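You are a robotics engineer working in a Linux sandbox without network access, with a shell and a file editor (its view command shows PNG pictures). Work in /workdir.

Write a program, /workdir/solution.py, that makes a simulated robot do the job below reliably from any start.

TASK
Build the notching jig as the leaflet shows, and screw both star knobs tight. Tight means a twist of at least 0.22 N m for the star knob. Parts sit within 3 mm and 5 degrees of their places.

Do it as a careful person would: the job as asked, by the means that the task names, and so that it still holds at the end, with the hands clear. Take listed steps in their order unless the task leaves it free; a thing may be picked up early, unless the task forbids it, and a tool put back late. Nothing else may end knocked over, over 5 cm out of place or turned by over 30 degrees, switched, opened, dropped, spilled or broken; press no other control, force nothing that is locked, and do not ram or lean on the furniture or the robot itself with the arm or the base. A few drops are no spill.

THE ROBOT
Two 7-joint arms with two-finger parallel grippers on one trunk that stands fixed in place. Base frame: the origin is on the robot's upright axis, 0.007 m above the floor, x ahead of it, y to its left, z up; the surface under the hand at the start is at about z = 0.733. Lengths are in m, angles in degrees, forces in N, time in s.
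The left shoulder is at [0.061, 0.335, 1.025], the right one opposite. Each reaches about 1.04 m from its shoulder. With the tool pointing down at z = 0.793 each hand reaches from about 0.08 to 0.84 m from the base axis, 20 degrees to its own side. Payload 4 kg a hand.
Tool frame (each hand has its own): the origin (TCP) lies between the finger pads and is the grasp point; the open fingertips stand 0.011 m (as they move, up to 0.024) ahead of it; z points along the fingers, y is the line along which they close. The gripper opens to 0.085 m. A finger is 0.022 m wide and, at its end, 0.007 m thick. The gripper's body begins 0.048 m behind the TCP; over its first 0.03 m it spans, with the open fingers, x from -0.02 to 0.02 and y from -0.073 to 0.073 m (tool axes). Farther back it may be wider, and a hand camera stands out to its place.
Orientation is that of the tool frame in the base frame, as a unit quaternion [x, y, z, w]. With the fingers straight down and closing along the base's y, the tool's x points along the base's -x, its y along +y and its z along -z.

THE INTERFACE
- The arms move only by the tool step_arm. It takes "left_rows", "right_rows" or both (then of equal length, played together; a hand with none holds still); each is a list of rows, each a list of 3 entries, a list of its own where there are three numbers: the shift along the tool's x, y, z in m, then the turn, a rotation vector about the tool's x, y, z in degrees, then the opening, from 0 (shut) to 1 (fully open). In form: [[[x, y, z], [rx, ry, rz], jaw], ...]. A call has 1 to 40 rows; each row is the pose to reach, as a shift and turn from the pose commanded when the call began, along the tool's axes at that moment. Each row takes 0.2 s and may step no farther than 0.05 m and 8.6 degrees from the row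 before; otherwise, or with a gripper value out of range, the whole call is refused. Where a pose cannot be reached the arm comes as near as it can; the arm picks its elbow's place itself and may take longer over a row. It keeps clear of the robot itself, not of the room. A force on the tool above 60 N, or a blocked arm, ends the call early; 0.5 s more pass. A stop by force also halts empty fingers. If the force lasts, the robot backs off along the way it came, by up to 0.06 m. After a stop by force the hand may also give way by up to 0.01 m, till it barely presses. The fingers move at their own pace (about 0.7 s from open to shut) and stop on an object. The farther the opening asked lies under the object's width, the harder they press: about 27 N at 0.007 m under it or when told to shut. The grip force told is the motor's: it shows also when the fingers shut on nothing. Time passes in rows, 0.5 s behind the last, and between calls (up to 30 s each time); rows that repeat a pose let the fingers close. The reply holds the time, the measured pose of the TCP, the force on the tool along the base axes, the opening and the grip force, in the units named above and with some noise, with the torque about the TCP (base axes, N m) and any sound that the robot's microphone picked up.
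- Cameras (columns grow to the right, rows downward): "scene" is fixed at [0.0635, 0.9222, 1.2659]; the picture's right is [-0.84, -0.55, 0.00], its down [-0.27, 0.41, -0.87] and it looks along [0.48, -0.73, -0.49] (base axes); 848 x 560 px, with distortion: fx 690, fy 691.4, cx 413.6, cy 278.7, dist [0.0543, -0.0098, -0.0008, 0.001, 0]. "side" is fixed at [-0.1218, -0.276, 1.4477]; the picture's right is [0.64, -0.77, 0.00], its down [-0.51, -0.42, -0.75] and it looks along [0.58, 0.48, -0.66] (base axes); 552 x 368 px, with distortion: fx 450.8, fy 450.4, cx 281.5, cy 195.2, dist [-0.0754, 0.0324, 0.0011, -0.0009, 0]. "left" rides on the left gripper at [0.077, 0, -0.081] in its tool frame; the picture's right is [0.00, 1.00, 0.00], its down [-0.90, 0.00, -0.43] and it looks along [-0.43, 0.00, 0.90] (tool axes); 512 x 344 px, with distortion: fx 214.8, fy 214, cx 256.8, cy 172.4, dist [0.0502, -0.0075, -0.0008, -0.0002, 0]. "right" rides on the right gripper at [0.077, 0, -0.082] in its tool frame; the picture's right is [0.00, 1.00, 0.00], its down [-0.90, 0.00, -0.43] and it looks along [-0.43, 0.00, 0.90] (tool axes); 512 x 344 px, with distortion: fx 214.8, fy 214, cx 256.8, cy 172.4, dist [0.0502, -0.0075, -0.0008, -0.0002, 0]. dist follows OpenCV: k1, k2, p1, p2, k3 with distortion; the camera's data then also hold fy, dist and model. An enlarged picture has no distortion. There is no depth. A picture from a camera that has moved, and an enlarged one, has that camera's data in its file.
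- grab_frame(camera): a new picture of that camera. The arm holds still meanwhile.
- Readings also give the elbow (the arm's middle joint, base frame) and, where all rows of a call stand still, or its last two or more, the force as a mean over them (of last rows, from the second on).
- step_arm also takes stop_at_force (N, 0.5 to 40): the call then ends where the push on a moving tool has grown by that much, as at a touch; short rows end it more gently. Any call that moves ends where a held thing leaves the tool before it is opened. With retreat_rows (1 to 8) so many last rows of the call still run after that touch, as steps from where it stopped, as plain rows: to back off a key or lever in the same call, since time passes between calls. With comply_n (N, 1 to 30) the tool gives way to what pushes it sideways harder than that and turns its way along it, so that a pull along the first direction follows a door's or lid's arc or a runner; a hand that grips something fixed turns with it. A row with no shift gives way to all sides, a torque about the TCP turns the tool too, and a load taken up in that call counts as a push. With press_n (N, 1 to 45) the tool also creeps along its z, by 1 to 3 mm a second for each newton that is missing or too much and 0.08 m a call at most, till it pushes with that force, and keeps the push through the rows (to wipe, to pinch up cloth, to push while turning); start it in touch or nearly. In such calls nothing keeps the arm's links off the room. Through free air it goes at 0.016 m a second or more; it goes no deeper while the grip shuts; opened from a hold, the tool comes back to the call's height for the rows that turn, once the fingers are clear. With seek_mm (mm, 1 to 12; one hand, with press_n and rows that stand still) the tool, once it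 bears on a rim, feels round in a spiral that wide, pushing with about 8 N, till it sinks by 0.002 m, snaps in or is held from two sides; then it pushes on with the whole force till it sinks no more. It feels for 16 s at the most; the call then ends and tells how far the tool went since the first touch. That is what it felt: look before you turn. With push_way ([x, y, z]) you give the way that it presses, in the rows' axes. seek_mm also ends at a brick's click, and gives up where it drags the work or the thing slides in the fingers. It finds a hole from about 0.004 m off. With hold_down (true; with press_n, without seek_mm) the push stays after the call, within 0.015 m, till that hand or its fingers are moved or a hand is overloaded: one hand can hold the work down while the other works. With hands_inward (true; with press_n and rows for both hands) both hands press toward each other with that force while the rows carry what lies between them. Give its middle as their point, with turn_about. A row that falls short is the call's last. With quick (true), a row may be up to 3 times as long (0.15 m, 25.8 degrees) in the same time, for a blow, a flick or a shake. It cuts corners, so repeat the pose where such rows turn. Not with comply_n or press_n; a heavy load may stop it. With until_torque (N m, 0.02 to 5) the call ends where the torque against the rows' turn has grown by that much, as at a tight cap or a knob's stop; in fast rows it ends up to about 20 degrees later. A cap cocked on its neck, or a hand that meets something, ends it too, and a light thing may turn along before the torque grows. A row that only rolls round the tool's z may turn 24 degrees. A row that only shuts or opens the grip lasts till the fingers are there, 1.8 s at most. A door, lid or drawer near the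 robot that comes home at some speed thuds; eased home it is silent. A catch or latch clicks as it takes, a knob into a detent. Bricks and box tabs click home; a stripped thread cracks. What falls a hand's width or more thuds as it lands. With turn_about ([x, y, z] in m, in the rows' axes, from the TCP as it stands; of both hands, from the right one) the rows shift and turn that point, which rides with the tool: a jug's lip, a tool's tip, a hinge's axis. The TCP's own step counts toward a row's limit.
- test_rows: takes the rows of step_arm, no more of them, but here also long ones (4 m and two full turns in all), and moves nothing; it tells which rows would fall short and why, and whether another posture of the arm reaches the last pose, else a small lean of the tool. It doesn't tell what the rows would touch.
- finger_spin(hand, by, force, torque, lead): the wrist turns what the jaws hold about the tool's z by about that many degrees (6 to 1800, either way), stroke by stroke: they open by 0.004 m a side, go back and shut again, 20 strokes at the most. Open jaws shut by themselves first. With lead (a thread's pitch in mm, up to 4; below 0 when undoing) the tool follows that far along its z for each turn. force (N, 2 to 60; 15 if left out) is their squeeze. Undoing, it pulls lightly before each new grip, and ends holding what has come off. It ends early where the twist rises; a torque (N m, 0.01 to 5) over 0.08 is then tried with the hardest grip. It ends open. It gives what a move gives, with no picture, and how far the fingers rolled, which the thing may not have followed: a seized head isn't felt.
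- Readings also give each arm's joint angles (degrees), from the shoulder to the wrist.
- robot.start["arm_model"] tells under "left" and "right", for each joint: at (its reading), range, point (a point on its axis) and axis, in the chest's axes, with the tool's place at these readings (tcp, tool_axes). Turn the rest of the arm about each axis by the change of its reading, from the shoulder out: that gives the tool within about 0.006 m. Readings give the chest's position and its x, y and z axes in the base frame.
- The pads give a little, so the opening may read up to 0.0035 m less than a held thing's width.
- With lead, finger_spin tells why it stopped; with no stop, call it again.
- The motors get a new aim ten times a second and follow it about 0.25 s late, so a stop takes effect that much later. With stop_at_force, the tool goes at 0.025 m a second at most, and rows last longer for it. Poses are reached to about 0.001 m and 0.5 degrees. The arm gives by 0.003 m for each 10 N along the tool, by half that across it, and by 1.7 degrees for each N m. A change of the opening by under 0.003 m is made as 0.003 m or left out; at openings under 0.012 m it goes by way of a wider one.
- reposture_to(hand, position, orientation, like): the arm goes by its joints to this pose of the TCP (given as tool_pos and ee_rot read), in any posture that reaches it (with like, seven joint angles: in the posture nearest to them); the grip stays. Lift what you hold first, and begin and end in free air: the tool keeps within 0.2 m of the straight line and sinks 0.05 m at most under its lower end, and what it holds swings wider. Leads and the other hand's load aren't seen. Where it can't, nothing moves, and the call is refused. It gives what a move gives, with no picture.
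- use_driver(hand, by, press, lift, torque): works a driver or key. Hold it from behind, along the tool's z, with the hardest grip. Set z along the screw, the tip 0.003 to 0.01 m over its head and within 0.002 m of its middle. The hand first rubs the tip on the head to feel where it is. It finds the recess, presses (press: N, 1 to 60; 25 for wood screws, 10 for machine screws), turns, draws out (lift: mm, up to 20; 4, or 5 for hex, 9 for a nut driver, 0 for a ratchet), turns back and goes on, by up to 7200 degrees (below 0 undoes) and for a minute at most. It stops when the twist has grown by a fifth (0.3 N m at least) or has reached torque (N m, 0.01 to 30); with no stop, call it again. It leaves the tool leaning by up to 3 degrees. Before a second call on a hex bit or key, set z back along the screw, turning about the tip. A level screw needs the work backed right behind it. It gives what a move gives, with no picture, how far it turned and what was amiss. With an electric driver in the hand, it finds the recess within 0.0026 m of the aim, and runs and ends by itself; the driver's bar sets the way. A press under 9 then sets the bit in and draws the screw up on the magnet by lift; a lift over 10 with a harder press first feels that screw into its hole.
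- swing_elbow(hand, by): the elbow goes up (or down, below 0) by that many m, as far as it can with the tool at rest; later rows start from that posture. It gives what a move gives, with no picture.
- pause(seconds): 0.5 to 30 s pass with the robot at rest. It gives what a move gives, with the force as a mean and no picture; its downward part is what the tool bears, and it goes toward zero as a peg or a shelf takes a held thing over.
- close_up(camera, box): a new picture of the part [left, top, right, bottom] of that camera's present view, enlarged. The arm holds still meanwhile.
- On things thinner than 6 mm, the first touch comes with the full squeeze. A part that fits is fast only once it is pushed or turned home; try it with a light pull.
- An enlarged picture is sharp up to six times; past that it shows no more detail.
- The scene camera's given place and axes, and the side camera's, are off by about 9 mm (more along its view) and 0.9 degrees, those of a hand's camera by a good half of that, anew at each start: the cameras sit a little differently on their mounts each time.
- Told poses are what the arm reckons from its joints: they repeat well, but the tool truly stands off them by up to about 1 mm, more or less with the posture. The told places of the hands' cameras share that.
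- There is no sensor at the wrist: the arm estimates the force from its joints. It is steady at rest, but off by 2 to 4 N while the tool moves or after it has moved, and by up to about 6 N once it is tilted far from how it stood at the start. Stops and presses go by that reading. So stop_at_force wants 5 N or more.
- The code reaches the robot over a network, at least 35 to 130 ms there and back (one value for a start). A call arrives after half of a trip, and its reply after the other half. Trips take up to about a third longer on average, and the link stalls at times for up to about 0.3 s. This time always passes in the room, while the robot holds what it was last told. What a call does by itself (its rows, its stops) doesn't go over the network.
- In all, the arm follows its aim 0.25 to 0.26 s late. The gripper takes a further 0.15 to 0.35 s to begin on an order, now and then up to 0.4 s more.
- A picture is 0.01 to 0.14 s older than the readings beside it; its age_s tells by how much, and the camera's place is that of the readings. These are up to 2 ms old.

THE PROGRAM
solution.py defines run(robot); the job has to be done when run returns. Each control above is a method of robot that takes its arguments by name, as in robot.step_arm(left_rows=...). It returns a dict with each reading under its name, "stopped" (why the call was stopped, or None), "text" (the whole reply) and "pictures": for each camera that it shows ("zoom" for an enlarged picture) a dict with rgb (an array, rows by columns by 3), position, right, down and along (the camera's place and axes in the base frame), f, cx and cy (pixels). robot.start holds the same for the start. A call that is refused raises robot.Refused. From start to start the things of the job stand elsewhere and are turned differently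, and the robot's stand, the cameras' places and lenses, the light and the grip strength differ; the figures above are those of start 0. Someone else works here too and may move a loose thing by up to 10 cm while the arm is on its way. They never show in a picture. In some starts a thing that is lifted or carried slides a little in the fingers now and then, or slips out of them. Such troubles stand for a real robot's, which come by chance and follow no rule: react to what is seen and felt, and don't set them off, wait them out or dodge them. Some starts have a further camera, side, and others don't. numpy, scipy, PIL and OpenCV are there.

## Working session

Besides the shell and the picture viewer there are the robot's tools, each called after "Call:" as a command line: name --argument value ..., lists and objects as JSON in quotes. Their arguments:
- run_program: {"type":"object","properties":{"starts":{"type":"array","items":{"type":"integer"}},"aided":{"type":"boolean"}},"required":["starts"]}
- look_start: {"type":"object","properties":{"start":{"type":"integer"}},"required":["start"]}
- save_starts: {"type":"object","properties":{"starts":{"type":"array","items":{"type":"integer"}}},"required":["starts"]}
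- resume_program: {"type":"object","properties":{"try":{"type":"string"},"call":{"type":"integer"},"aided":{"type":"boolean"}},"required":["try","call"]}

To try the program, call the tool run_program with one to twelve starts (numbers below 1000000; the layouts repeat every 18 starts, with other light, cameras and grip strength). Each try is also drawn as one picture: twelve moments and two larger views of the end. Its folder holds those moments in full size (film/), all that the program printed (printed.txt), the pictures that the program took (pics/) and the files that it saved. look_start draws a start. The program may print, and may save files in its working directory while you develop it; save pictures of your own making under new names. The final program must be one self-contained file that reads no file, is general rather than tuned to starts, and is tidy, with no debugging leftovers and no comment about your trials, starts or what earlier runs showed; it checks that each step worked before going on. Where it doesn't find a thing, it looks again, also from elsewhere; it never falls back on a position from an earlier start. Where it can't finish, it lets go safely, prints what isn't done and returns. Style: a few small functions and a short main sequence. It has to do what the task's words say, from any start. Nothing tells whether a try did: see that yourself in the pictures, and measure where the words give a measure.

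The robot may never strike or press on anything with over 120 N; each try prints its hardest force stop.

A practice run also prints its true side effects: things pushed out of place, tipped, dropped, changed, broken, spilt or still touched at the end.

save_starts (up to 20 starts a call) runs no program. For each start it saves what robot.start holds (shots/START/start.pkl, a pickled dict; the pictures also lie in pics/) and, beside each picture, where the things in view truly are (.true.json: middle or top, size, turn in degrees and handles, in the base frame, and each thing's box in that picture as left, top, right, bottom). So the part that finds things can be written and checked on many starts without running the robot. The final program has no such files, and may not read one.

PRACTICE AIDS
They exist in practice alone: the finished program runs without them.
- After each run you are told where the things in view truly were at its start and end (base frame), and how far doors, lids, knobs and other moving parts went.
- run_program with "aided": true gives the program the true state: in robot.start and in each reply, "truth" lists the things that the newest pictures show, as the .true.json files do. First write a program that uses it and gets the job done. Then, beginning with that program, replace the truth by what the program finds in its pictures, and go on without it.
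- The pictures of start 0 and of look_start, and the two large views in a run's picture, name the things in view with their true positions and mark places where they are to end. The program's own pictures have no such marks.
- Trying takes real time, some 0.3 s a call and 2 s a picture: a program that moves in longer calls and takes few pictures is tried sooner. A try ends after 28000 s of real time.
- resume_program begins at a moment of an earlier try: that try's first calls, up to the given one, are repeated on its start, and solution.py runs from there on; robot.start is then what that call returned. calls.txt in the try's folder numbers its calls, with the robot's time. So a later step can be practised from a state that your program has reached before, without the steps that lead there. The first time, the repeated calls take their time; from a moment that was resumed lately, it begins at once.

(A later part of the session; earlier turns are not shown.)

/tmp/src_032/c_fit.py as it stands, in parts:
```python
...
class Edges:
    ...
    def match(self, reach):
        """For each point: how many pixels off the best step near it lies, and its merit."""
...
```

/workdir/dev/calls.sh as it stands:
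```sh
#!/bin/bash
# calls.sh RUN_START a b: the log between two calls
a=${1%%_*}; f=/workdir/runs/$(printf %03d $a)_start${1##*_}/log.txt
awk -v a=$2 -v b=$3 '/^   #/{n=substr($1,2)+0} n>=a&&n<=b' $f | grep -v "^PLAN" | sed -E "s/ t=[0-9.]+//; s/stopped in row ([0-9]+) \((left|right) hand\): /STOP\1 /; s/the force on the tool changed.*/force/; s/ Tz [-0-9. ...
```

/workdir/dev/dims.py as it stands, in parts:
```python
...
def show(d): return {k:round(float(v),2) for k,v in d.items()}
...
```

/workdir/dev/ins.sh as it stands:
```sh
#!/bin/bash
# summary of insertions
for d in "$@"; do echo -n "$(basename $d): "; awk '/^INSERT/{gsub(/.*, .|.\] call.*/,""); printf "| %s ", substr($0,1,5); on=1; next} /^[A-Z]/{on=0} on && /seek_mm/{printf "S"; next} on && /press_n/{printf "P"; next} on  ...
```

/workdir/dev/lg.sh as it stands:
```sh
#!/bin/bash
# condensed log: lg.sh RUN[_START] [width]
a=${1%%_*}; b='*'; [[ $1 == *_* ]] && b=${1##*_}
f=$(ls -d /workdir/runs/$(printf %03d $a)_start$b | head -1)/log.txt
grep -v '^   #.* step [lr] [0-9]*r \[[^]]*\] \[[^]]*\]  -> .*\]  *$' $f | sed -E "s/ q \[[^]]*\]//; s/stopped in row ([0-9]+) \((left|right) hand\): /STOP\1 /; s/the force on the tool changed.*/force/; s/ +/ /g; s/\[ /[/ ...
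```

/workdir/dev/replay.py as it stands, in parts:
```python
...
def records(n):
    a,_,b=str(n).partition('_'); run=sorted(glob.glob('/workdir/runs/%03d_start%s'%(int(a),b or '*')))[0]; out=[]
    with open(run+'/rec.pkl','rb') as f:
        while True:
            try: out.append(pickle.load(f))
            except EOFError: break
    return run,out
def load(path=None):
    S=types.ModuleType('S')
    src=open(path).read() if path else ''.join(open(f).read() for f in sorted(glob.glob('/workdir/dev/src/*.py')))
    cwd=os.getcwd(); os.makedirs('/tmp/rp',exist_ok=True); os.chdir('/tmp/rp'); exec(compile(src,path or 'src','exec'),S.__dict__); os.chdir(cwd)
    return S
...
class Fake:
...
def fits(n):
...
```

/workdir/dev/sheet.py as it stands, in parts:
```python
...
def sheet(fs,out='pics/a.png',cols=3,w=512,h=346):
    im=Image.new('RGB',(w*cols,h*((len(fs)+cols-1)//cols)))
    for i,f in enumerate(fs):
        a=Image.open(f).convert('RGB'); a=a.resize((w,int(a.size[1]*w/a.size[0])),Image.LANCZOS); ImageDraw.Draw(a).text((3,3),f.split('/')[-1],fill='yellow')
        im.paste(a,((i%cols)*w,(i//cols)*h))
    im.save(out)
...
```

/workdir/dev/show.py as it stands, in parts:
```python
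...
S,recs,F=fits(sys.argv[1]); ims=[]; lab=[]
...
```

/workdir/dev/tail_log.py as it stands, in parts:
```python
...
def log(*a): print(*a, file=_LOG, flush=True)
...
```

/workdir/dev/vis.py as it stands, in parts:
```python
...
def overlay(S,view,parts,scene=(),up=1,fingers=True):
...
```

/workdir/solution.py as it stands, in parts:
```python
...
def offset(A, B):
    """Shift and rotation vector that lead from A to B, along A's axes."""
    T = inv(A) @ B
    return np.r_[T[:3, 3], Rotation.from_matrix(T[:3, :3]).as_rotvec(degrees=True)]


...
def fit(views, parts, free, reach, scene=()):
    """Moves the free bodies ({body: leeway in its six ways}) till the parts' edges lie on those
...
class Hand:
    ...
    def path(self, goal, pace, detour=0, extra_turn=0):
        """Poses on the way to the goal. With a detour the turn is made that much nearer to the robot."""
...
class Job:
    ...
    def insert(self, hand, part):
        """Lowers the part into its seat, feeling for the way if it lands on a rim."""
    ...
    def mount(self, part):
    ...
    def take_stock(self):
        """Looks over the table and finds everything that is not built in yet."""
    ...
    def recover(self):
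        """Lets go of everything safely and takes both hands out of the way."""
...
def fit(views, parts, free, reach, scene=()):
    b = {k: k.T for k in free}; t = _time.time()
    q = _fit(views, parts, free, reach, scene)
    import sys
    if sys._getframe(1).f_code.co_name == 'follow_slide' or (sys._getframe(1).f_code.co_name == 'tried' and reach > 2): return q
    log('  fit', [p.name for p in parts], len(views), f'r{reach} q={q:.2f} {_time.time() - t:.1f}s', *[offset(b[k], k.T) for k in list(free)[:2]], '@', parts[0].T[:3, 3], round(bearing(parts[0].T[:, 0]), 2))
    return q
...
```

```bash
cd /workdir; awk '/^   #/{n=substr($1,2)+0} n>=502&&n<=522' runs/032_start28/log.txt | cut -c1-220
```

```text
   #502 t=1019.1 step r 3r [ 0. -0.  0.] [-0. -0.  0.]  -> [552.  175.5 836.2] F [-2.8, -2.8, -0.1] Tz -0.17 w 36.7 35.1 q [41, 71, -27, 25, 25, 86, 62]  
   #503 t=1021.7 step r 20r [0.81 2.21 0.49] [  0.1   0.6 144. ] {'until_torque': 0.38} -> [552.  176.4 836.2] F [2.0, 1.8, 0.3] Tz 0.21 w 36.7 35.1 q [42, 70, -22, 26, 20, 85, 21] stopped in row 6 (right hand): the torq
   #504 t=1023.1 step r 4r [0.08 0.   0.01] [-0.  0.  4.]  -> [552.  176.4 836.2] F [1.5, 3.9, 1.0] Tz 0.15 w 36.7 34.7 q [42, 70, -21, 26, 20, 85, 18]  
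   #505 t=1024.5 step r 4r [ 0.08 -0.    0.01] [-0.  0.  4.]  -> [552.1 176.5 836.2] F [2.6, 2.6, -0.2] Tz 0.3 w 36.7 34.6 q [42, 70, -21, 26, 19, 85, 14]  
   #506 t=1025.8 step r 4r [0.08 0.   0.01] [-0.  0.  4.]  -> [552.1 176.6 836.2] F [2.1, 2.0, 0.2] Tz 0.08 w 36.7 35.1 q [42, 70, -20, 26, 19, 85, 10]  
   #507 t=1027.2 step r 4r [0.08 0.   0.01] [-0.  0.  4.]  -> [552.2 176.7 836.2] F [3.4, 3.5, -0.5] Tz 0.35 w 36.7 34.2 q [42, 70, -20, 26, 18, 85, 6]  
   #508 t=1028.6 step r 4r [0.08 0.01 0.01] [-0.  0.  4.]  -> [552.2 176.7 836.1] F [0.9, 2.3, 0.5] Tz 0.32 w 36.7 34.6 q [42, 70, -19, 26, 18, 85, 2]  
   #509 t=1030.0 step r 4r [ 0.08 -0.    0.01] [-0.  0.  4.]  -> [552.3 176.8 836.1] F [0.8, 2.1, -0.3] Tz 0.25 w 36.7 34.6 q [42, 70, -18, 26, 17, 85, -2]  
   #510 t=1031.6 step r 3r [-0.  0. -0.] [0. 0. 0.]  -> [552.1 176.6 836.4] F [-1.5, 0.7, 0.7] Tz 0.26 w 46.4 0.1 q [42, 70, -18, 26, 17, 85, -2]  
   #511 t=1033.0 step r 4r [-0.08  0.02 -0.01] [ 0. -0. -4.]  -> [552.5 176.5 836.2] F [0.8, 0.2, -0.8] Tz -0.02 w 46.4 0.0 q [42, 70, -19, 27, 18, 84, 2]  
   #512 t=1034.4 step r 4r [-0.05  0.   -0.01] [ 0. -0. -4.]  -> [552.2 177.2 836. ] F [1.6, 0.1, -0.5] Tz 0.1 w 46.4 0.1 q [42, 70, -19, 26, 18, 85, 6]  
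   #513 t=1035.8 step r 4r [-0.1  -0.03 -0.01] [ 0. -0. -4.]  -> [552.3 177.3 835.9] F [0.7, 1.7, 1.5] Tz -0.08 w 46.4 0.1 q [42, 71, -20, 25, 18, 86, 10]  
   #514 t=1037.2 step r 4r [-0.09 -0.04 -0.01] [ 0. -0. -4.]  -> [551.7 176.1 836.2] F [0.1, -0.3, 0.0] Tz -0.09 w 46.4 0.1 q [42, 70, -20, 26, 19, 85, 14]  
   #515 t=1038.6 step r 4r [-0.09  0.04 -0.01] [ 0. -0. -4.]  -> [551.9 175.8 836.3] F [0.3, 0.8, 0.0] Tz 0.01 w 46.4 0.1 q [42, 70, -20, 26, 19, 85, 17]  
   #516 t=1040.0 step r 4r [-0.07  0.05 -0.01] [ 0. -0. -4.]  -> [551.9 176.4 836.5] F [1.1, -1.5, 1.0] Tz 0.14 w 46.4 0.1 q [42, 70, -21, 26, 20, 85, 21]  
  TWIST 0.23
   #517 t=1041.5 step r 3r [0. 0. 0.] [0. 0. 0.]  -> [551.6 176.2 836.6] F [-0.3, -0.6, -0.6] Tz 0.26 w 56.4 0.0 q [42, 70, -21, 27, 20, 85, 21]  
   #518 t=1043.9 step r 9r [  0.27  -0.1  -40.  ] [0. 0. 0.]  -> [552.1 176.2 876. ] F [0.8, 0.2, 0.7] Tz 0.05 w 56.4 0.0 q [42, 69, -21, 21, 19, 91, 22]  
   #519 t=1044.9 step l 2r [  0.04   0.04 -20.  ] [-0.  0.  0.]  -> [458.4 424.8 796.1] F [-0.3, -2.7, -2.8] Tz -0.27 w 0.0 27.3 q [-17, 35, -4, 113, 4, 32, 10]  
   #520 t=1047.7 step l 11r [  0.3    0.3  -76.08] [ 0. -0. -0.]  -> [458.4 424.6 872.6] F [0.2, -1.7, -2.4] Tz -0.01 w 0.0 28.2 q [-18, 26, -5, 108, 3, 45, 11]  
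   #521 t=1049.1 step r 4r [ 0.01 -0.   -1.  ] [0. 0. 0.]  -> [552.2 176.3 876.9] F [-1.9, -0.1, 0.9] Tz -0.14 w 56.4 0.0 q [42, 69, -21, 20, 19, 91, 22]  
MOUNT ['stop block'] call 521
  plan 0.34 left [ -0.    -0.   -46.13  -0.     0.   -90.  ] 0.0
PICK ['stop block'] call 521
   #522 t=1054.0 step r 16r [-454.79   -1.96 -120.26] [-0.2 -0.2 65.3]  -> [ 410.5 -255.8  996.3] F [-0.7, 1.0, 0.0] Tz -0.07 w 56.4 0.1 q [3, 10, -10, 105, 2, 65, -8]  
```

```bash
cd /workdir; for d in runs/032_* runs/024_* runs/023_*; do echo -n "$(basename $d): "; awk '/^SCREW/{n=0; printf " | "} /until_torque/{n++; if ($0 ~ /stopped in row/) {match($0,/stopped in row [0-9]+/); printf "s%d(r%s) ", n, substr($0,RSTART+15,RLENGTH-15)}} /TWIST/{printf "TW%s ", $2}' $d/log.txt; echo; done
```

```text
032_start28:  | s13(r10) TW0.05 s15(r6) TW0.52  | s7(r6) TW0.23 
032_start30:  | s14(r17) TW0.44  | s14(r18) TW0.5 
032_start32:  | s3(r19) s14(r18) TW0.58  | s14(r18) TW0.59 
032_start33:  | s14(r19) TW0.44  | s14(r19) TW0.45 
032_start34: 
032_start35:  | s14(r18) TW0.44  | s5(r16) s6(r4) s15(r19) TW0.69 
032_start38:  | s14(r18) TW0.54  | s14(r18) TW0.53 
032_start39:  | s14(r18) TW0.5  | s12(r17) TW0.02 s14(r20) TW0.46 
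032_start41:  | s14(r17) TW0.3 
032_start42:  | s3(r3) s12(r16) TW0.04 s15(r15) TW0.22 s16(r2) TW0.61  | s14(r18) TW0.54 
024_start18:  | s14(r18) TW0.52  | s14(r18) TW0.62 
024_start19:  | s14(r18) TW0.63  | s14(r17) TW0.53 
024_start20:  | s14(r18) TW0.54  | s14(r18) TW0.6 
024_start21:  | s14(r18) TW0.41  | s14(r18) TW0.39 
024_start22:  | s14(r19) TW0.57  | s14(r17) TW0.38 
024_start23:  | s14(r18) TW0.46  | s8(r19) TW-0.05 s14(r16) TW0.58 
024_start24:  | s14(r18) TW0.42  | s8(r19) s14(r19) TW0.4 
024_start25:  | s14(r19) TW0.68  | s14(r18) TW0.64 
024_start26:  | s14(r18) TW0.56  | s14(r18) TW0.64 
024_start27:  | s14(r18) TW0.54  | s14(r19) TW0.5 
024_start29:  | s14(r18) TW0.6  | s14(r17) TW0.34 
024_start31:  | s14(r18) TW0.54  | s14(r16) TW0.19 s15(r3) TW0.43 
023_start10:  | s14(r17) TW0.19 s15(r2) TW0.63  | s14(r19) TW0.65 
023_start12:  | s1(r7) s2(r5) s16(r9) TW0.41  | s14(r18) TW0.68 
023_start14:  | s14(r17) TW0.44  | s6(r9) s15(r9) TW0.42 
023_start16:  | s14(r18) TW0.55  | s5(r4) s15(r16) TW0.93 
```

```bash
cd /workdir; cat > dev/tw.py <<'E'
import re,glob,sys
import numpy as np
for d in sorted(sum([glob.glob(f'runs/{r}_start*') for r in sys.argv[1:]],[])):
    out=[];deck=None;z=None;fits=[]
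    for l in open(d+'/log.txt'):
        m=re.match(r"  fit \['(deck|star knob)'\] \d r\d+ q=([\d.]+).*@ \[([^\]]*)\]",l)
        if m:
            v=float(m[3].split()[2])
            if m[1]=='deck': deck=v
            else: fits.append((float(m[2]),v))
        if 'until_torque' in l:
            if fits: z=max(fits[-3:])[1]; fits=[]
            if 'stopped' not in l: z-=0.5
        if 'TWIST' in l: out.append(f'{z-deck-65:+.1f}/{l.split()[1]}')
    print(d[5:],*out)
E
python3 dev/tw.py 023 024 032
```

```text
023_start10 +0.2/0.19 -0.3/0.63 -0.6/0.65
023_start12 +0.3/0.41 +0.1/0.68
023_start14 +0.6/0.44 -0.1/0.42
023_start16 +1.0/0.55 +0.2/0.93
024_start18 -0.1/0.52 +0.8/0.62
024_start19 -0.7/0.63 -0.4/0.53
024_start20 +0.1/0.54 -0.9/0.6
024_start21 +0.2/0.41 -0.3/0.39
024_start22 +0.6/0.57 +0.1/0.38
024_start23 +0.3/0.46 +1.4/-0.05 -1.9/0.58
024_start24 -0.4/0.42 -0.5/0.4
024_start25 -0.1/0.68 +0.5/0.64
024_start26 +1.0/0.56 +0.8/0.64
024_start27 +0.5/0.54 +0.3/0.5
024_start29 -0.7/0.6 +0.0/0.34
024_start31 -0.1/0.54 +0.6/0.19 -0.2/0.43
032_start28 -0.1/0.05 -0.9/0.52 +2.3/0.23
032_start30 +0.0/0.44 -0.3/0.5
032_start32 +0.1/0.58 -0.5/0.59
032_start33 -0.3/0.44 -0.1/0.45
032_start34
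032_start35 -0.2/0.44 +0.8/0.69
032_start38 -0.0/0.54 -0.3/0.53
032_start39 +0.4/0.5 +0.6/0.02 -0.6/0.46
032_start41 +0.3/0.3
032_start42 +1.5/0.04 +0.0/0.22 -0.2/0.61 -0.1/0.54
```

```bash
cd /workdir; dev/lg.sh 32_34 190 | awk '/MOUNT .fence/{c++} c==1' | head -60
```

```text
MOUNT [fence] call 74
 plan 1.59 left [1.52 0. -44.64 15.69 0. -179.32] 0.0
PICK [fence] call 74
 fit [fence] 1 r4 q=0.94 [-0.05 -0.19 0. -0. -0. -0.01] @ [775.43 375.87 744.7] -41.76
 fit [fence] 1 r2 q=0.92 [-0.12 0.26 -0.01 -0. -0. 0.03] @ [775.52 376.15 744.69] -41.73
 #79 t=174.0 step l 19r [-9.35 -0.06 52.93] [0. -0. -0.] {stop_at_force: 8} -> [774.7 377.3 788.7] F [1.2, -0.5, -1.1] Tz 0.06 w 32.0 0.1 
 fit [fence] 1 r2 q=0.82 [-0. 0.17 -0. -0. -0. 0.02] @ [775.63 376.27 744.69] -41.73
PRESENT [left, fence] call 82
 held fence 1.0
 fit [deck] 2 r6 q=0.98 [-0.3 0.19 -0.06 -0. 0. 0.02] @ [655.74 197.38 744.91] 8.94
 held fence 0.89
INSERT [left, fence] call 94
 #95 t=192.1 step l 39r [-9.76 -0.15 57.42] [-0. -0. 0.] {stop_at_force: 8} -> [646. 253.6 858.4] F [1.0, -1.5, -0.2] Tz 0.19 w 20.1 32.3 STOP10 force
 #96 t=209.2 step l 6r [-0. 0. 0.] [-0. 0. 0.] {press_n: 7, seek_mm: 2} -> [644.6 251.9 852.6] F [2.2, 3.3, 2.4] Tz 0.08 w 20.1 33.0 {the left tool went since the first touch: [-0.0014, -0.0
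 #97 t=226.0 step l 6r [-0. 0. 0.] [0. -0. -0.] {press_n: 7, seek_mm: 2} -> [643.6 251.8 851.9] F [4.0, 1.6, 2.6] Tz -0.2 w 20.1 33.3 {the left tool went since the first touch: [-0.0009, -0.
 #98 t=242.8 step l 6r [0. 0. 0.] [0. 0. -0.] {press_n: 7, seek_mm: 4} -> [642.8 250.4 851.4] F [3.7, 0.9, 4.5] Tz 0.08 w 20.1 32.7 {the left tool went since the first touch: [-0.0004, -0.00
PRESENT [left, fence] call 99
 held fence 0.77
 SLID fence [0.4 0.09 0.88 0.2 -2.78 0.01]
 fit [deck] 2 r6 q=0.02 [-12.89 -1.22 0. 0. -0. 0.59] @ [643.19 194.18 744.93] 9.53
TROUBLE the deck is not where it was expected 104
RECOVER [] call 104
SET_DOWN [left] call 105
 held fence 0.88
 #110 t=259.0 step l 11r [-3.37 -0.19 27.37] [-0. -0. 0.] {stop_at_force: 8} -> [775.5 377. 807.5] F [1.2, -1.3, -0.6] Tz 0.22 w 20.1 32.3 STOP7 force
TAKE_STOCK [] call 118
SURVEY [] call 118
 #127 t=291.4 repo l -> [330.2 499.8 1059.7] F [0.3, -3.3, -2.3] Tz -0.01 w 85.3 0.1 
 tried deck 1 0.05[658. 210. 745.][-0. -0. 1.]
SEARCH [deck] call 135
 tried deck 3 0.62[725. 326. 737.][0. -0. 1.] 0.48[725. 326. 737.][-0. 0. 1.]
 tried fence 1 0.46[777. 377. 745.][0. -0. 1.]
SEARCH [fence] call 135
 tried fence 25 0.46[777. 377. 745.][0. -0. 1.] 0.40[778. 380. 745.][-0. -0. 1.]
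 tried fence 25 0.81[775. 377. 765.][-0. 0. 1.] 0.74[775. 377. 765.][-0. -0. 1.]
INSPECT [fence] call 135
 #136 t=331.2 repo r -> [329.5 -499.4 1059.9] F [0.7, 1.7, -0.6] Tz -0.04 w 85.3 0.2 
 tried fence 8 0.87[775. 377. 765.][0. -0. 1.] 0.74[776. 376. 765.][0. 0. 1.]
```

View /workdir/runs/032_start34/film.png

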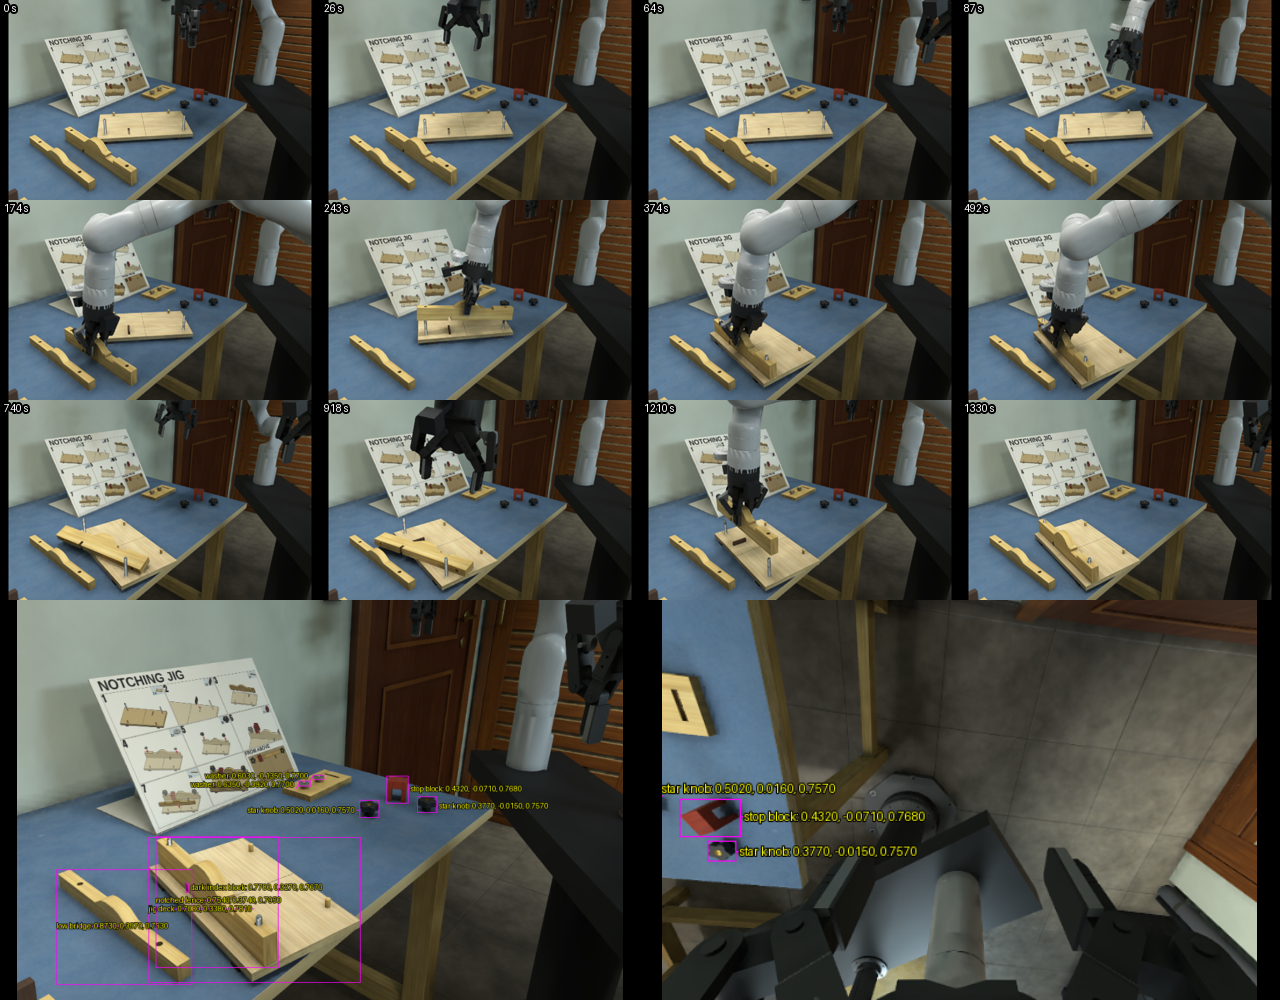

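```bash
cd /workdir; dev/calls.sh 32_34 80 104 260; dev/ins.sh runs/032_* runs/024_* runs/023_*; cat dev/rv.py; cat dev/show.py | head -40
```

```text
 #80 step l 3r [0. 0. 0.] [-0. -0. 0.] -> [774.8 377.3 789.] F [1.3, -0.6, -0.9] w 20.1 32.7 q [-11, 66, -13, 44, 5, 64, 46] 
 fit [fence] 1 r2 q=0.82 [-0. 0.17 -0. -0. -0. 0.02] @ [775.63 376.27 744.69] -41.73
 #82 step l 13r [18.83 0.1 -106.49] [-0. -0. 0.] -> [774.4 376.8 896.8] F [-0.1, -0.6, -3.3] w 20.1 32.6 q [-10, 61, -13, 34, 4, 78, 46] 
PRESENT [left, fence] call 82
 #83 step l 10r [17.15 203.01 2.64] [8.8 0. -49.9] -> [652.9 213.5 897.9] F [0.4, 0.9, -3.9] w 20.1 32.9 q [15, 40, 3, 76, 2, 54, -22] 
 held fence 1.0
 fit [deck] 2 r6 q=0.98 [-0.3 0.19 -0.06 -0. 0. 0.02] @ [655.74 197.38 744.91] 8.94
 #88 step l 4r [-5.56 -41.27 29.75] [0.1 0.1 -0.2] -> [645.6 255.1 867.7] F [2.0, -0.2, -2.1] w 20.1 33.3 q [10, 41, 3, 83, 1, 47, -18] 
 held fence 0.89
 #91 step l 3r [0.14 0.42 0.22] [0. -0.3 0.3] -> [646. 254. 867.6] F [2.0, 0.3, -1.7] w 20.1 33.1 q [10, 41, 3, 82, 1, 48, -18] 
 #92 step l 3r [-0.36 -0.18 -0.11] [-0. 0.1 0.2] -> [646.1 254.1 867.2] F [2.0, 0.5, -2.1] w 20.1 32.7 q [10, 41, 3, 82, 1, 48, -18] 
 #93 step l 3r [-0.41 -0.09 -0.52] [0. 0.2 -0.3] -> [644.9 255. 867.8] F [3.1, -1.6, -3.0] w 20.1 33.0 q [10, 40, 3, 83, 1, 47, -18] 
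 #94 step l 3r [0.51 0.98 0.25] [0. -0.4 0.3] -> [645.9 254.3 867.] F [1.3, -0.7, -3.4] w 20.1 32.5 q [10, 41, 3, 82, 1, 48, -18] 
INSERT [left, fence] call 94
 #95 step l 39r [-9.76 -0.15 57.42] [-0. -0. 0.] {stop_at_force: 8} -> [646. 253.6 858.4] F [1.0, -1.5, -0.2] w 20.1 32.3 q [11, 41, 3, 83, 2, 46, -18] STOP10 force
 #96 step l 6r [-0. 0. 0.] [-0. 0. 0.] {press_n: 7, seek_mm: 2} -> [644.6 251.9 852.6] F [2.2, 3.3, 2.4] w 20.1 33.0 q [12, 41, 3, 84, 2, 44, -18] {the left tool went since the first touch: [-0.0014, -0.0017, -0.0052]}
 #97 step l 6r [-0. 0. 0.] [0. -0. -0.] {press_n: 7, seek_mm: 2} -> [643.6 251.8 851.9] F [4.0, 1.6, 2.6] w 20.1 33.3 q [12, 41, 4, 85, 2, 44, -20] {the left tool went since the first touch: [-0.0009, -0.0001, -0.0006]}
 #98 step l 6r [0. 0. 0.] [0. 0. -0.] {press_n: 7, seek_mm: 4} -> [642.8 250.4 851.4] F [3.7, 0.9, 4.5] w 20.1 32.7 q [13, 42, 5, 85, 2, 44, -22] {the left tool went since the first touch: [-0.0004, -0.0016, -0.0007]}
 #99 step l 8r [5.11 -0.28 -25.69] [0. 0. -0.] -> [640.4 249.6 873.5] F [0.7, -0.6, -9.0] w 20.1 33.0 q [13, 40, 5, 83, 1, 47, -22] 
PRESENT [left, fence] call 99
 #100 step l 4r [8.28 36.98 -23.37] [-1.2 -0.7 2.8] -> [651.3 214.4 896.8] F [-0.7, -0.6, -7.8] w 20.1 32.7 q [15, 40, 4, 77, 1, 53, -22] 
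 held fence 0.77
 SLID fence [0.4 0.09 0.88 0.2 -2.78 0.01]
 fit [deck] 2 r6 q=0.02 [-12.89 -1.22 0. 0. -0. 0.59] @ [643.19 194.18 744.93] 9.53
TROUBLE the deck is not where it was expected 104
RECOVER [] call 104
032_start28: | index l| fence fS| washe l| washe l| stop  fS| bridg l
032_start30: | index l| fence l| washe l| washe fS| stop  fS| bridg l
032_start32: | index l| fence l| washe l| washe l| stop  fS| stop  l| bridg l
032_start33: | index l| fence l| washe l| washe l| stop  l| bridg l
032_start34: | index l| fence fSSS| fence fSSS| fence fSSS| fence fSSS| fence fSSS| fence fS
032_start35: | index l| fence l| washe l| washe l| stop  fS| bridg l
032_start38: | index l| fence l| washe l| washe l| stop  l| bridg l
032_start39: | index l| fence l| washe l| washe l| stop  fS| bridg l
032_start41: | index l| fence l| washe l| washe l
032_start42: | index fS| fence l| washe l| washe l| stop  fS| bridg l
024_start18: | index l| fence l| washe l| washe l| stop  fS| bridg l
024_start19: | index l| fence l| washe l| washe l| stop  fS| bridg l
024_start20: | index fS| fence l| washe l| washe l| stop  l| bridg l
024_start21: | index fS| fence l| washe l| washe l| stop  l| bridg l
024_start22: | index l| fence l| washe l| washe l| stop  fS| bridg l
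024_start23: | index l| fence l| washe l| washe l| stop  fS| bridg fS
024_start24: | index fS| fence l| washe l| washe l| stop  fS| bridg l
024_start25: | index fS| fence fSSS| fence fSSS| fence l| washe l| washe l| stop  fS
024_start26: | index fS| fence l| washe l| washe l| stop  fS
024_start27: | index l| fence l| washe l| washe l| stop  l| bridg l
024_start29: | index fS| fence l| washe l| washe l| stop  fS| bridg l
024_start31: | index fS| fence l| washe l| washe l| stop  l| bridg l
023_start10: | index fS| fence l| washe l| washe l| stop  fS| bridg l
023_start12: | index l| fence l| washe l| washe l| stop  l| bridg l
023_start14: | index l| fence l| washe l| washe l| stop  fS| bridg l
023_start16: | index l| fence l| washe l| washe l| stop  fS| bridg l
"""rv.py: views of a recorded run with its calibrated mounts (cached), using the current src."""
import sys; sys.path.insert(0,'/workdir/dev')
from replay import *
import vis, cv2, itertools, time
np.set_printoptions(precision=2,suppress=True,linewidth=200)
S=load()
def state(n):
    run,recs=records(n); f='/tmp/state_%s.pkl'%n
    if not os.path.exists(f):
        O=load(run+'/solution.py'); R=Fake(recs); cwd=os.getcwd(); os.chdir('/tmp/rp')
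        job=O.Job(R); job.recover(); job.take_stock(); os.chdir(cwd)
        pickle.dump(dict(table=job.table,mounts=[h.mount.T for h in job.hands],parts=[p.T for p in (job.deck,job.holder,job.leaflet,*job.steps)]),open(f,'wb'))
    st=pickle.load(open(f,'rb')); job=S.Job(Fake(recs)); job.table=st['table']; job.calibrated=True
    for h,m in zip(job.hands,st['mounts']): h.mount.T=m
    for p,T in zip((job.deck,job.holder,job.leaflet,*job.steps),st['parts']): p.T=T
    def view(i):
        name,kw,r=recs[i]; h=job.hands[kw['camera']=='right']; p=r['pictures']['zoom']
        w=[x[2] for x in recs[:i+1] if h.side+'_gripper_width' in x[2]][-1][h.side+'_gripper_width']*1000
        return S.View(p,S.Body(S.camera_pose(p)@np.linalg.inv(h.told_mount),S.gripper_shape(w)),h.mount)
    return job,recs,view
"""show.py RUN call[:part[:k]] ...: overlays after the (k-th) fit at these calls"""
import sys; sys.path.insert(0,'/workdir/dev')
from replay import *; import vis
S,recs,F=fits(sys.argv[1]); ims=[]; lab=[]
if len(sys.argv)==2:
    print([(e['call'],e['parts'][0].name[:5],round(float(e['q']),2)) for e in F]); sys.exit()
for a in sys.argv[2:]:
    a=a.split(':'); es=[e for e in F if e['call']>=int(a[0]) and (len(a)<2 or e['parts'][0].name.startswith(a[1]))]
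    e=es[int(a[2]) if len(a)>2 else 0]; restore(e,'after')
    for v in e['views']:
        ims.append(vis.overlay(S,v,e['parts'],e['scene'],fingers=False)); lab.append(f"{e['call']} {e['parts'][0].name} {e['q']:.2f}")
vis.sheet(ims,labels=lab)
```

```bash
cd /workdir; cat dev/replay.py dev/vis.py; sed -n 80,104p runs/032_start34/calls.txt | cut -c1-150
```

```text
"""Replays a recorded run offline with that run's own solution.py, and captures the state at each fit."""
import pickle, glob, os, sys, types, copy, numpy as np
def records(n):
    a,_,b=str(n).partition('_'); run=sorted(glob.glob('/workdir/runs/%03d_start%s'%(int(a),b or '*')))[0]; out=[]
    with open(run+'/rec.pkl','rb') as f:
        while True:
            try: out.append(pickle.load(f))
            except EOFError: break
    return run,out
def load(path=None):
    S=types.ModuleType('S')
    src=open(path).read() if path else ''.join(open(f).read() for f in sorted(glob.glob('/workdir/dev/src/*.py')))
    cwd=os.getcwd(); os.makedirs('/tmp/rp',exist_ok=True); os.chdir('/tmp/rp'); exec(compile(src,path or 'src','exec'),S.__dict__); os.chdir(cwd)
    return S
class Done(BaseException): pass
class Fake:
    class Refused(Exception): pass
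    def __init__(s,recs): s.recs=recs; s.start=recs[0][2]; s.i=0
    def __getattr__(s,name):
        def call(**kw):
            s.i+=1
            if s.i>=len(s.recs): raise Done()
            assert s.recs[s.i][0]==name,(s.i,name,s.recs[s.i][0])
            return s.recs[s.i][2]
        return call
def fits(n):
    run,recs=records(n); S=load(run+'/solution.py'); R=Fake(recs); out=[]; f=S.fit
    def g(views,parts,free,reach,scene=(),**k):
        bodies={*parts,*scene,*free,*[v.stance for v in views],*[v.mount for v in views]}
        e=dict(call=R.i,views=list(views),parts=parts,free=free,reach=reach,scene=scene,before={b:b.T for b in bodies})
        e['q']=f(views,parts,free,reach,scene,**k); e['after']={b:b.T for b in bodies}; out.append(e); return e['q']
    S.fit=g; cwd=os.getcwd(); os.chdir('/tmp/rp')
    try: S.run(R)
    except Done: pass
    os.chdir(cwd)
    return S,recs,out
def restore(e,k='before'):
    for b,T in e[k].items(): b.carrier=None; b.T=T
import numpy as np, cv2
from numpy.linalg import inv
def overlay(S,view,parts,scene=(),up=1,fingers=True):
    im=np.clip(view.rgb,0,255).astype(np.uint8)
    if up!=1: im=cv2.resize(im,None,fx=up,fy=up,interpolation=cv2.INTER_CUBIC)
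    im=np.ascontiguousarray(im)
    for p in parts:
        e=S.Edges(view,p,(*parts,*scene),1)
        if not len(e.points): continue
        miss,merit=e.match(0.3)
        ok=(abs(miss)<np.maximum(1,0.3*e.scale))&(merit>0.15)
        for (u,v),o in zip((e.px+0.5)*up-0.5,ok):
            u,v=int(round(u)),int(round(v))
            im[v,u]=(0,255,0) if o else (255,0,255)
    if fingers:
        for c in view.stance.shape.corners:
            w=S.apply(view.stance.T,c)
            px=((view.project(w)+0.5)*up).clip(-5000,5000).astype(np.int32)
            cv2.polylines(im,[cv2.convexHull(px)],True,(255,255,0),1)
    return im
def sheet(ims,out='/workdir/pics/a.png',cols=3,labels=None):
    h,w=ims[0].shape[:2]; rows=(len(ims)+cols-1)//cols
    a=np.zeros((h*rows,w*cols,3),np.uint8)
    for i,im in enumerate(ims):
        im=np.ascontiguousarray(im)
        if labels: cv2.putText(im,str(labels[i]),(3,12),0,0.45,(255,255,0))
        a[(i//cols)*h:(i//cols)*h+im.shape[0],(i%cols)*w:(i%cols)*w+im.shape[1]]=im[:h,:w]
    cv2.imwrite(out,a[...,::-1])
80 175.6 s step_arm
81 175.7 s close_up
82 178.9 s step_arm
83 181.6 s step_arm
84 181.6 s close_up
85 181.7 s close_up
86 183.0 s close_up
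87 183.1 s close_up
88 184.5 s step_arm
89 184.6 s close_up
90 184.7 s close_up
91 185.9 s step_arm
92 187.1 s step_arm
93 188.3 s step_arm
94 189.5 s step_arm
95 192.1 s step_arm
96 209.2 s step_arm
97 226.0 s step_arm
98 242.8 s step_arm
99 245.0 s step_arm
100 246.5 s step_arm
101 246.6 s close_up
102 246.7 s close_up
103 248.1 s close_up
104 248.2 s close_up
```

```bash
cd /workdir; python3 - <<'E'
import re
s=open('dev/replay.py').read()
s=s.replace("def fits(n):\n    run,recs=records(n);","def fits(n,upto=None):\n    run,recs=records(n); recs=recs[:upto];")
open('dev/replay.py','w').write(s)
s=open('dev/show.py').read()
s=s.replace("fits(sys.argv[1]);","fits(sys.argv[1],max([int(a.split(':')[0])+4 for a in sys.argv[2:]],default=None));")
open('dev/show.py','w').write(s)
E
cat > /tmp/t1.py <<'E'
import sys; sys.path.insert(0,'/workdir/dev')
from replay import *; import vis
np.set_printoptions(precision=2,suppress=True,linewidth=200)
run,recs=records('32_34'); S=load(run+'/solution.py'); R=Fake(recs[:92]); os.chdir('/tmp/rp')
job=S.Job(R); job.recover(); job.take_stock()
ims=[];lab=[]
fs=S.follow_slide
def g(views,part,across,scene):
    q=fs(views,part,across,scene)
    if part.name=='fence':
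        for v in views: ims.append(vis.overlay(S,v,[part,job.deck],scene,fingers=False)); lab.append(f'{R.i} {q:.2f}')
        T=part.T
        for lee in ((3,.5,3,.03,.03,.03),(3,1,3,1,3,1)):
            q2=S.fit(views,[part],{part:lee},2,scene); print(R.i,round(q,2),round(q2,2),S.offset(T,part.T)); part.T=T
    return q
S.follow_slide=g
try:
    job.mount(job.index); job.mount(job.fence)
except Done: pass
vis.sheet(ims,labels=lab,cols=2)
E
python3 /tmp/t1.py
```

```text
85 1.0 0.88 [-0.38  0.03 -0.45  0.    0.    0.  ]
85 1.0 0.86 [-0.99  0.28 -0.9   0.31  0.6   0.01]
90 0.89 0.92 [-0.37  0.06 -0.49  0.    0.    0.  ]
90 0.89 0.91 [-0.81  0.26 -0.77  0.28  0.44  0.02]
```

View /workdir/pics/a.png

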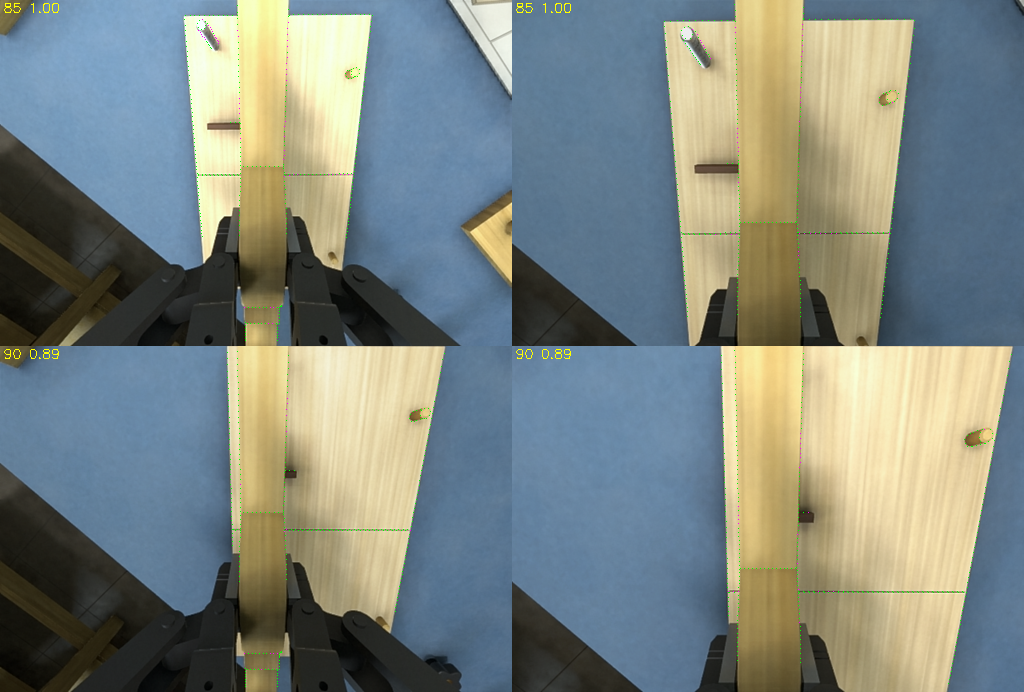

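```bash
cd /workdir; for r in 32_28:fence 24_23:bridge; do dev/lg.sh ${r%%:*} 250 | grep -A2 "^INSERT.*${r##*:}"; done
python3 - <<'E'
import sys; sys.path.insert(0,'/workdir/dev')
from replay import *
run,recs=records('32_34')
for i in range(88,101):
    r=recs[i][2]
    if 'left_torque' in r: print(i,r['left_force'],r['left_torque'],r['left_ee_rot'],r['stopped'])
E
```

```text
INSERT [left, fence] call 117
 #118 t=249.7 step l 39r [20.19 0.1 55.32] [0. 0. 0.] {stop_at_force: 8} -> [538.2 305. 851.6] F [0.0, -1.6, -2.1] Tz -0.26 w 20.1 35.2 STOP12 force
 #119 t=265.9 step l 6r [0. 0. 0.] [-0. -0. 0.] {press_n: 7, seek_mm: 2} -> [535. 304. 805.3] F [-0.8, -0.2, -0.1] Tz -0.25 w 20.1 34.9 STOP6 it sank and bears again, or is held from two sides; the comm {the left tool went since the first touch: [-0.
INSERT [left, bridge] call 571
 #572 t=1089.7 step l 14r [-0.28 -0.02 19.31] [-0. -0. -0.] {stop_at_force: 8} -> [574.1 183.6 804.4] F [-1.2, -0.2, -0.8] Tz 0.08 w 18.0 32.1 STOP8 force
 #573 t=1093.2 step l 6r [0. -0. 0.] [0. -0. 0.] {press_n: 7, seek_mm: 2} -> [573.7 183.5 791.2] F [-0.6, 0.5, -0.1] Tz 0.07 w 18.0 31.0 STOP6 it sank and bears again, or is held from two sides; the comm {the left tool went since the first touch: [-0
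88 [2.0, -0.2, -2.1] [0.09, 0.17, 0.14] [0.993, 0.08, 0.09, -0.006] None
91 [2.0, 0.3, -1.7] [0.07, 0.2, 0.13] [0.993, 0.079, 0.085, -0.006] None
92 [2.0, 0.5, -2.1] [0.0, 0.29, 0.14] [0.994, 0.075, 0.085, -0.006] None
93 [3.1, -1.6, -3.0] [0.33, 0.41, 0.11] [0.993, 0.08, 0.09, -0.006] None
94 [1.3, -0.7, -3.4] [0.22, 0.14, 0.07] [0.994, 0.075, 0.084, -0.005] None
95 [1.0, -1.5, -0.2] [0.32, -0.02, 0.19] [0.993, 0.075, 0.09, -0.008] stopped in row 10 (left hand): the force on the tool changed by as much as was asked; the commanded pose now lies on the row's line, as far along as the tool got
96 [2.2, 3.3, 2.4] [-0.02, 0.35, 0.08] [0.993, 0.063, 0.096, -0.013] None
97 [4.0, 1.6, 2.6] [0.45, 0.57, -0.2] [0.992, 0.081, 0.096, -0.013] None
98 [3.7, 0.9, 4.5] [0.05, 0.43, 0.08] [0.99, 0.099, 0.097, -0.015] None
99 [0.7, -0.6, -9.0] [0.49, 0.24, 0.05] [0.99, 0.103, 0.092, -0.015] None
100 [-0.7, -0.6, -7.8] [0.34, 0.05, 0.24] [0.993, 0.08, 0.088, -0.008] None
```

```bash
cd /workdir; dev/lg.sh 32_41 190 | grep -v "r3 q\|until_torque" | awk '/^DRAW_NEAR/{c++} c==1' | grep -v PLAN_T | head -70
```

```text
DRAW_NEAR [deck] call 174
 plan 2.16 left (array([137.92, -8.47, 42.88]), (np.float64(180.0), array([15., 0., -0.])))
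 plan 117.85 left (array([147.29, -49.18, 37.6]), (np.float64(59.99999999999999), array([36.37, -21. , 0.])))
 plan inf left False
 plan inf left False
 plan inf left False
 plan inf left False
 plan inf left False
 plan 119.61 left (array([147.29, -49.18, 37.6]), (np.float64(119.99999999999999), array([36.37, -21. , 0.])))
 plan 2.1 left (array([137.92, -43.47, 42.88]), (np.float64(180.0), array([15., 0., -0.])))
 plan 118.91 left (array([147.29, -49.18, 37.6]), (np.float64(119.99999999999999), array([36.37, -21. , 0.])))
 plan 1.27 left (array([137.92, -8.47, 42.88]), (np.float64(180.0), array([15., 0., -0.])))
 plan 117.78 left (array([147.29, -49.18, 37.6]), (np.float64(119.99999999999999), array([36.37, -21. , 0.])))
 plan 0.67 left (array([137.92, -8.47, 42.88]), (np.float64(180.0), array([15., 0., -0.])))
 plan 116.93 left (array([147.29, -49.18, 37.6]), (np.float64(59.99999999999999), array([36.37, -21. , 0.])))
 plan 0.62 left (array([137.92, -8.47, 42.88]), (np.float64(180.0), array([15., 0., -0.])))
 plan 115.9 left (array([147.29, -49.18, 37.6]), (np.float64(59.99999999999999), array([36.37, -21. , 0.])))
 plan 0.79 left (array([137.92, -8.47, 42.88]), (np.float64(180.0), array([15., 0., -0.])))
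 plan 1.57 right (array([-132. , -45.04, 43.68]), (np.float64(180.0), array([0., 0., -0.])))
 plan 1.46 left (array([137.92, -8.47, 42.88]), (np.float64(180.0), array([15., 0., -0.])))
 plan 116.32 left (array([147.29, -49.18, 37.6]), (np.float64(59.99999999999999), array([36.37, -21. , 0.])))
 plan inf left False
 plan inf left False
 plan inf left False
 plan inf left False
 plan inf left False
 plan inf left False
 fit [fence] 1 r4 q=0.94 [-0.41 -0.48 -0.01 0. -0. 0.04] @ [728.47 168.07 758.65] -104.59
 fit [fence] 1 r2 q=0.86 [-0.46 0.33 -0. 0. 0.01 -0.] @ [728.91 168.43 758.65] -104.6
 #183 t=318.1 step l 20r [0.19 0.29 54.99] [-0. -0. -0.] {stop_at_force: 8} -> [728.8 168.6 801.1] F [1.2, -1.1, 1.5] Tz -0.02 w 33.7 0.0 
 fit [deck] 1 r6 q=0.97 [-0.91 1.09 -0.01 0. 0. 0.07] @ [637.54 162.56 738.8] -104.73
MOUNT [star knob] call 190
 plan 0.26 left [-0. 0. -28.62 0. 0. 90.] 0.0
PICK [star knob] call 190
 fit [star knob] 1 r4 q=0.93 [0.38 -0.1 -0.02 0. 0. -0.36] @ [477.84 261.92 738.72] -91.41
 fit [star knob] 1 r2 q=0.92 [-0.1 -0.15 -0. 0. 0. -0.26] @ [477.69 262.03 738.72] -91.68
 #196 t=339.6 step l 12r [0.13 -0.07 32.29] [0. 0. -0.] {stop_at_force: 8} -> [478.4 261.6 767.2] F [-0.3, -0.4, -0.2] Tz 0.12 w 49.5 0.0 
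 fit [star knob] 1 r2 q=0.89 [-0.8 -0.09 -0.01 -0.01 0. -0.33] @ [477.61 262.83 738.71] -91.67
PRESENT [left, star knob] call 199
 held star knob 0.88
 fit [deck] 2 r6 q=0.98 [0.24 0.43 -0.01 0.01 0. 0.05] @ [637.9 162.21 738.79] -104.69
 held star knob 0.89
 fit [deck] 2 r2 q=0.97 [0.06 -0.3 0.02 -0.01 -0. -0.01] @ [637.59 162.23 738.81] -104.7
START_THREAD [left, star knob] call 210
 #211 t=354.6 step l 8r [-0.01 0.02 9.] [-0. 0. 0.] {stop_at_force: 8} -> [727.3 269.1 839.6] F [-1.5, -0.8, 4.7] Tz 0.01 w 37.0 29.8 
 #212 t=359.2 step l 20r [-2.7 -1.84 0.5] [-0.1 0.3 144.] {press_n: 5} -> [725.2 268.1 839.2] F [-0.7, -0.9, 3.5] Tz 0.11 w 37.0 29.5 
 held star knob 0.93
CHECK_SEAT [left, star knob] call 217
 fit [deck] 2 r4 q=0.96 [0.18 -0.23 0. -0. 0. -0.02] @ [638.02 162.74 738.84] -104.77
 fit [star knob] 2 r2 q=0.90 [-0.11 -0.34 -0.04 0.01 -0. 0.11] @ [726.15 269.12 810.24] -176.37
TIGHTEN [star knob] call 220
 plan 0.85 left (array([137.92, -8.47, 42.88]), (np.float64(180.0), array([15., 0., -0.])))
 #226 t=384.7 step r 15r [-0.03 5.2 19.31] [-0. 0. -0.] {stop_at_force: 8} -> [594.7 31.3 782.6] F [-1.0, 1.0, 0.7] Tz 0.02 w 0.0 23.9 STOP15 force
 #227 t=386.5 step r 6r [-0. 0. 0.] [0. -0. 0.] {press_n: 14, hold_down: True} -> [594.8 31.5 782.5] F [-5.9, -2.8, 14.7] Tz 0.02 w 0.0 24.2 
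 fit [star knob] 1 r4 q=0.92 [-0.34 0.34 0.55 0.01 0.01 0.43] @ [726.51 268.79 810.79] -175.94
 fit [star knob] 1 r2 q=0.91 [0.11 0.19 -0.31 -0. 0. 0.16] @ [726.41 268.6 810.48] -175.78
 #235 t=395.6 step l 13r [0.05 -0.14 33.01] [0. -0. -0.] {stop_at_force: 8} -> [724.6 268.3 838.6] F [1.1, 0.8, 0.3] Tz -0.09 w 47.5 0.0 
SCREW [left, star knob] call 235
 TWIST 0.3
MOUNT [star knob] call 332
 plan 1.16 left [-0. 0. -28.62 0. 0. 90.] 0.0
PICK [star knob] call 332
 fit [star knob] 1 r4 q=0.94 [-0.14 -0.47 -0.04 0.01 0. 0.08] @ [548.4 -134.98 738.74] -153.2
 fit [star knob] 1 r2 q=0.91 [-0.08 -0.32 0.01 -0. -0. 0.06] @ [548.33 -134.65 738.75] -153.13
 #341 t=640.0 step l 12r [0.05 -0.03 31.84] [-0. 0. 0.] {stop_at_force: 8} -> [548.3 -134.4 766.7] F [1.8, 0.5, -0.8] Tz 0.05 w 49.5 0.1 
 fit [star knob] 1 r2 q=0.94 [-1.15 -0.01 -0.03 0. -0. -0.22] @ [549.35 -134.12 738.72] -153.32
PRESENT [left, star knob] call 344
 held star knob 0.88
 fit [deck] 2 r6 q=0.97 [-2.52 1.06 -0.04 0.01 0.02 -0.29] @ [639.68 164.91 738.8] -105.06
 held star knob 0.89
```

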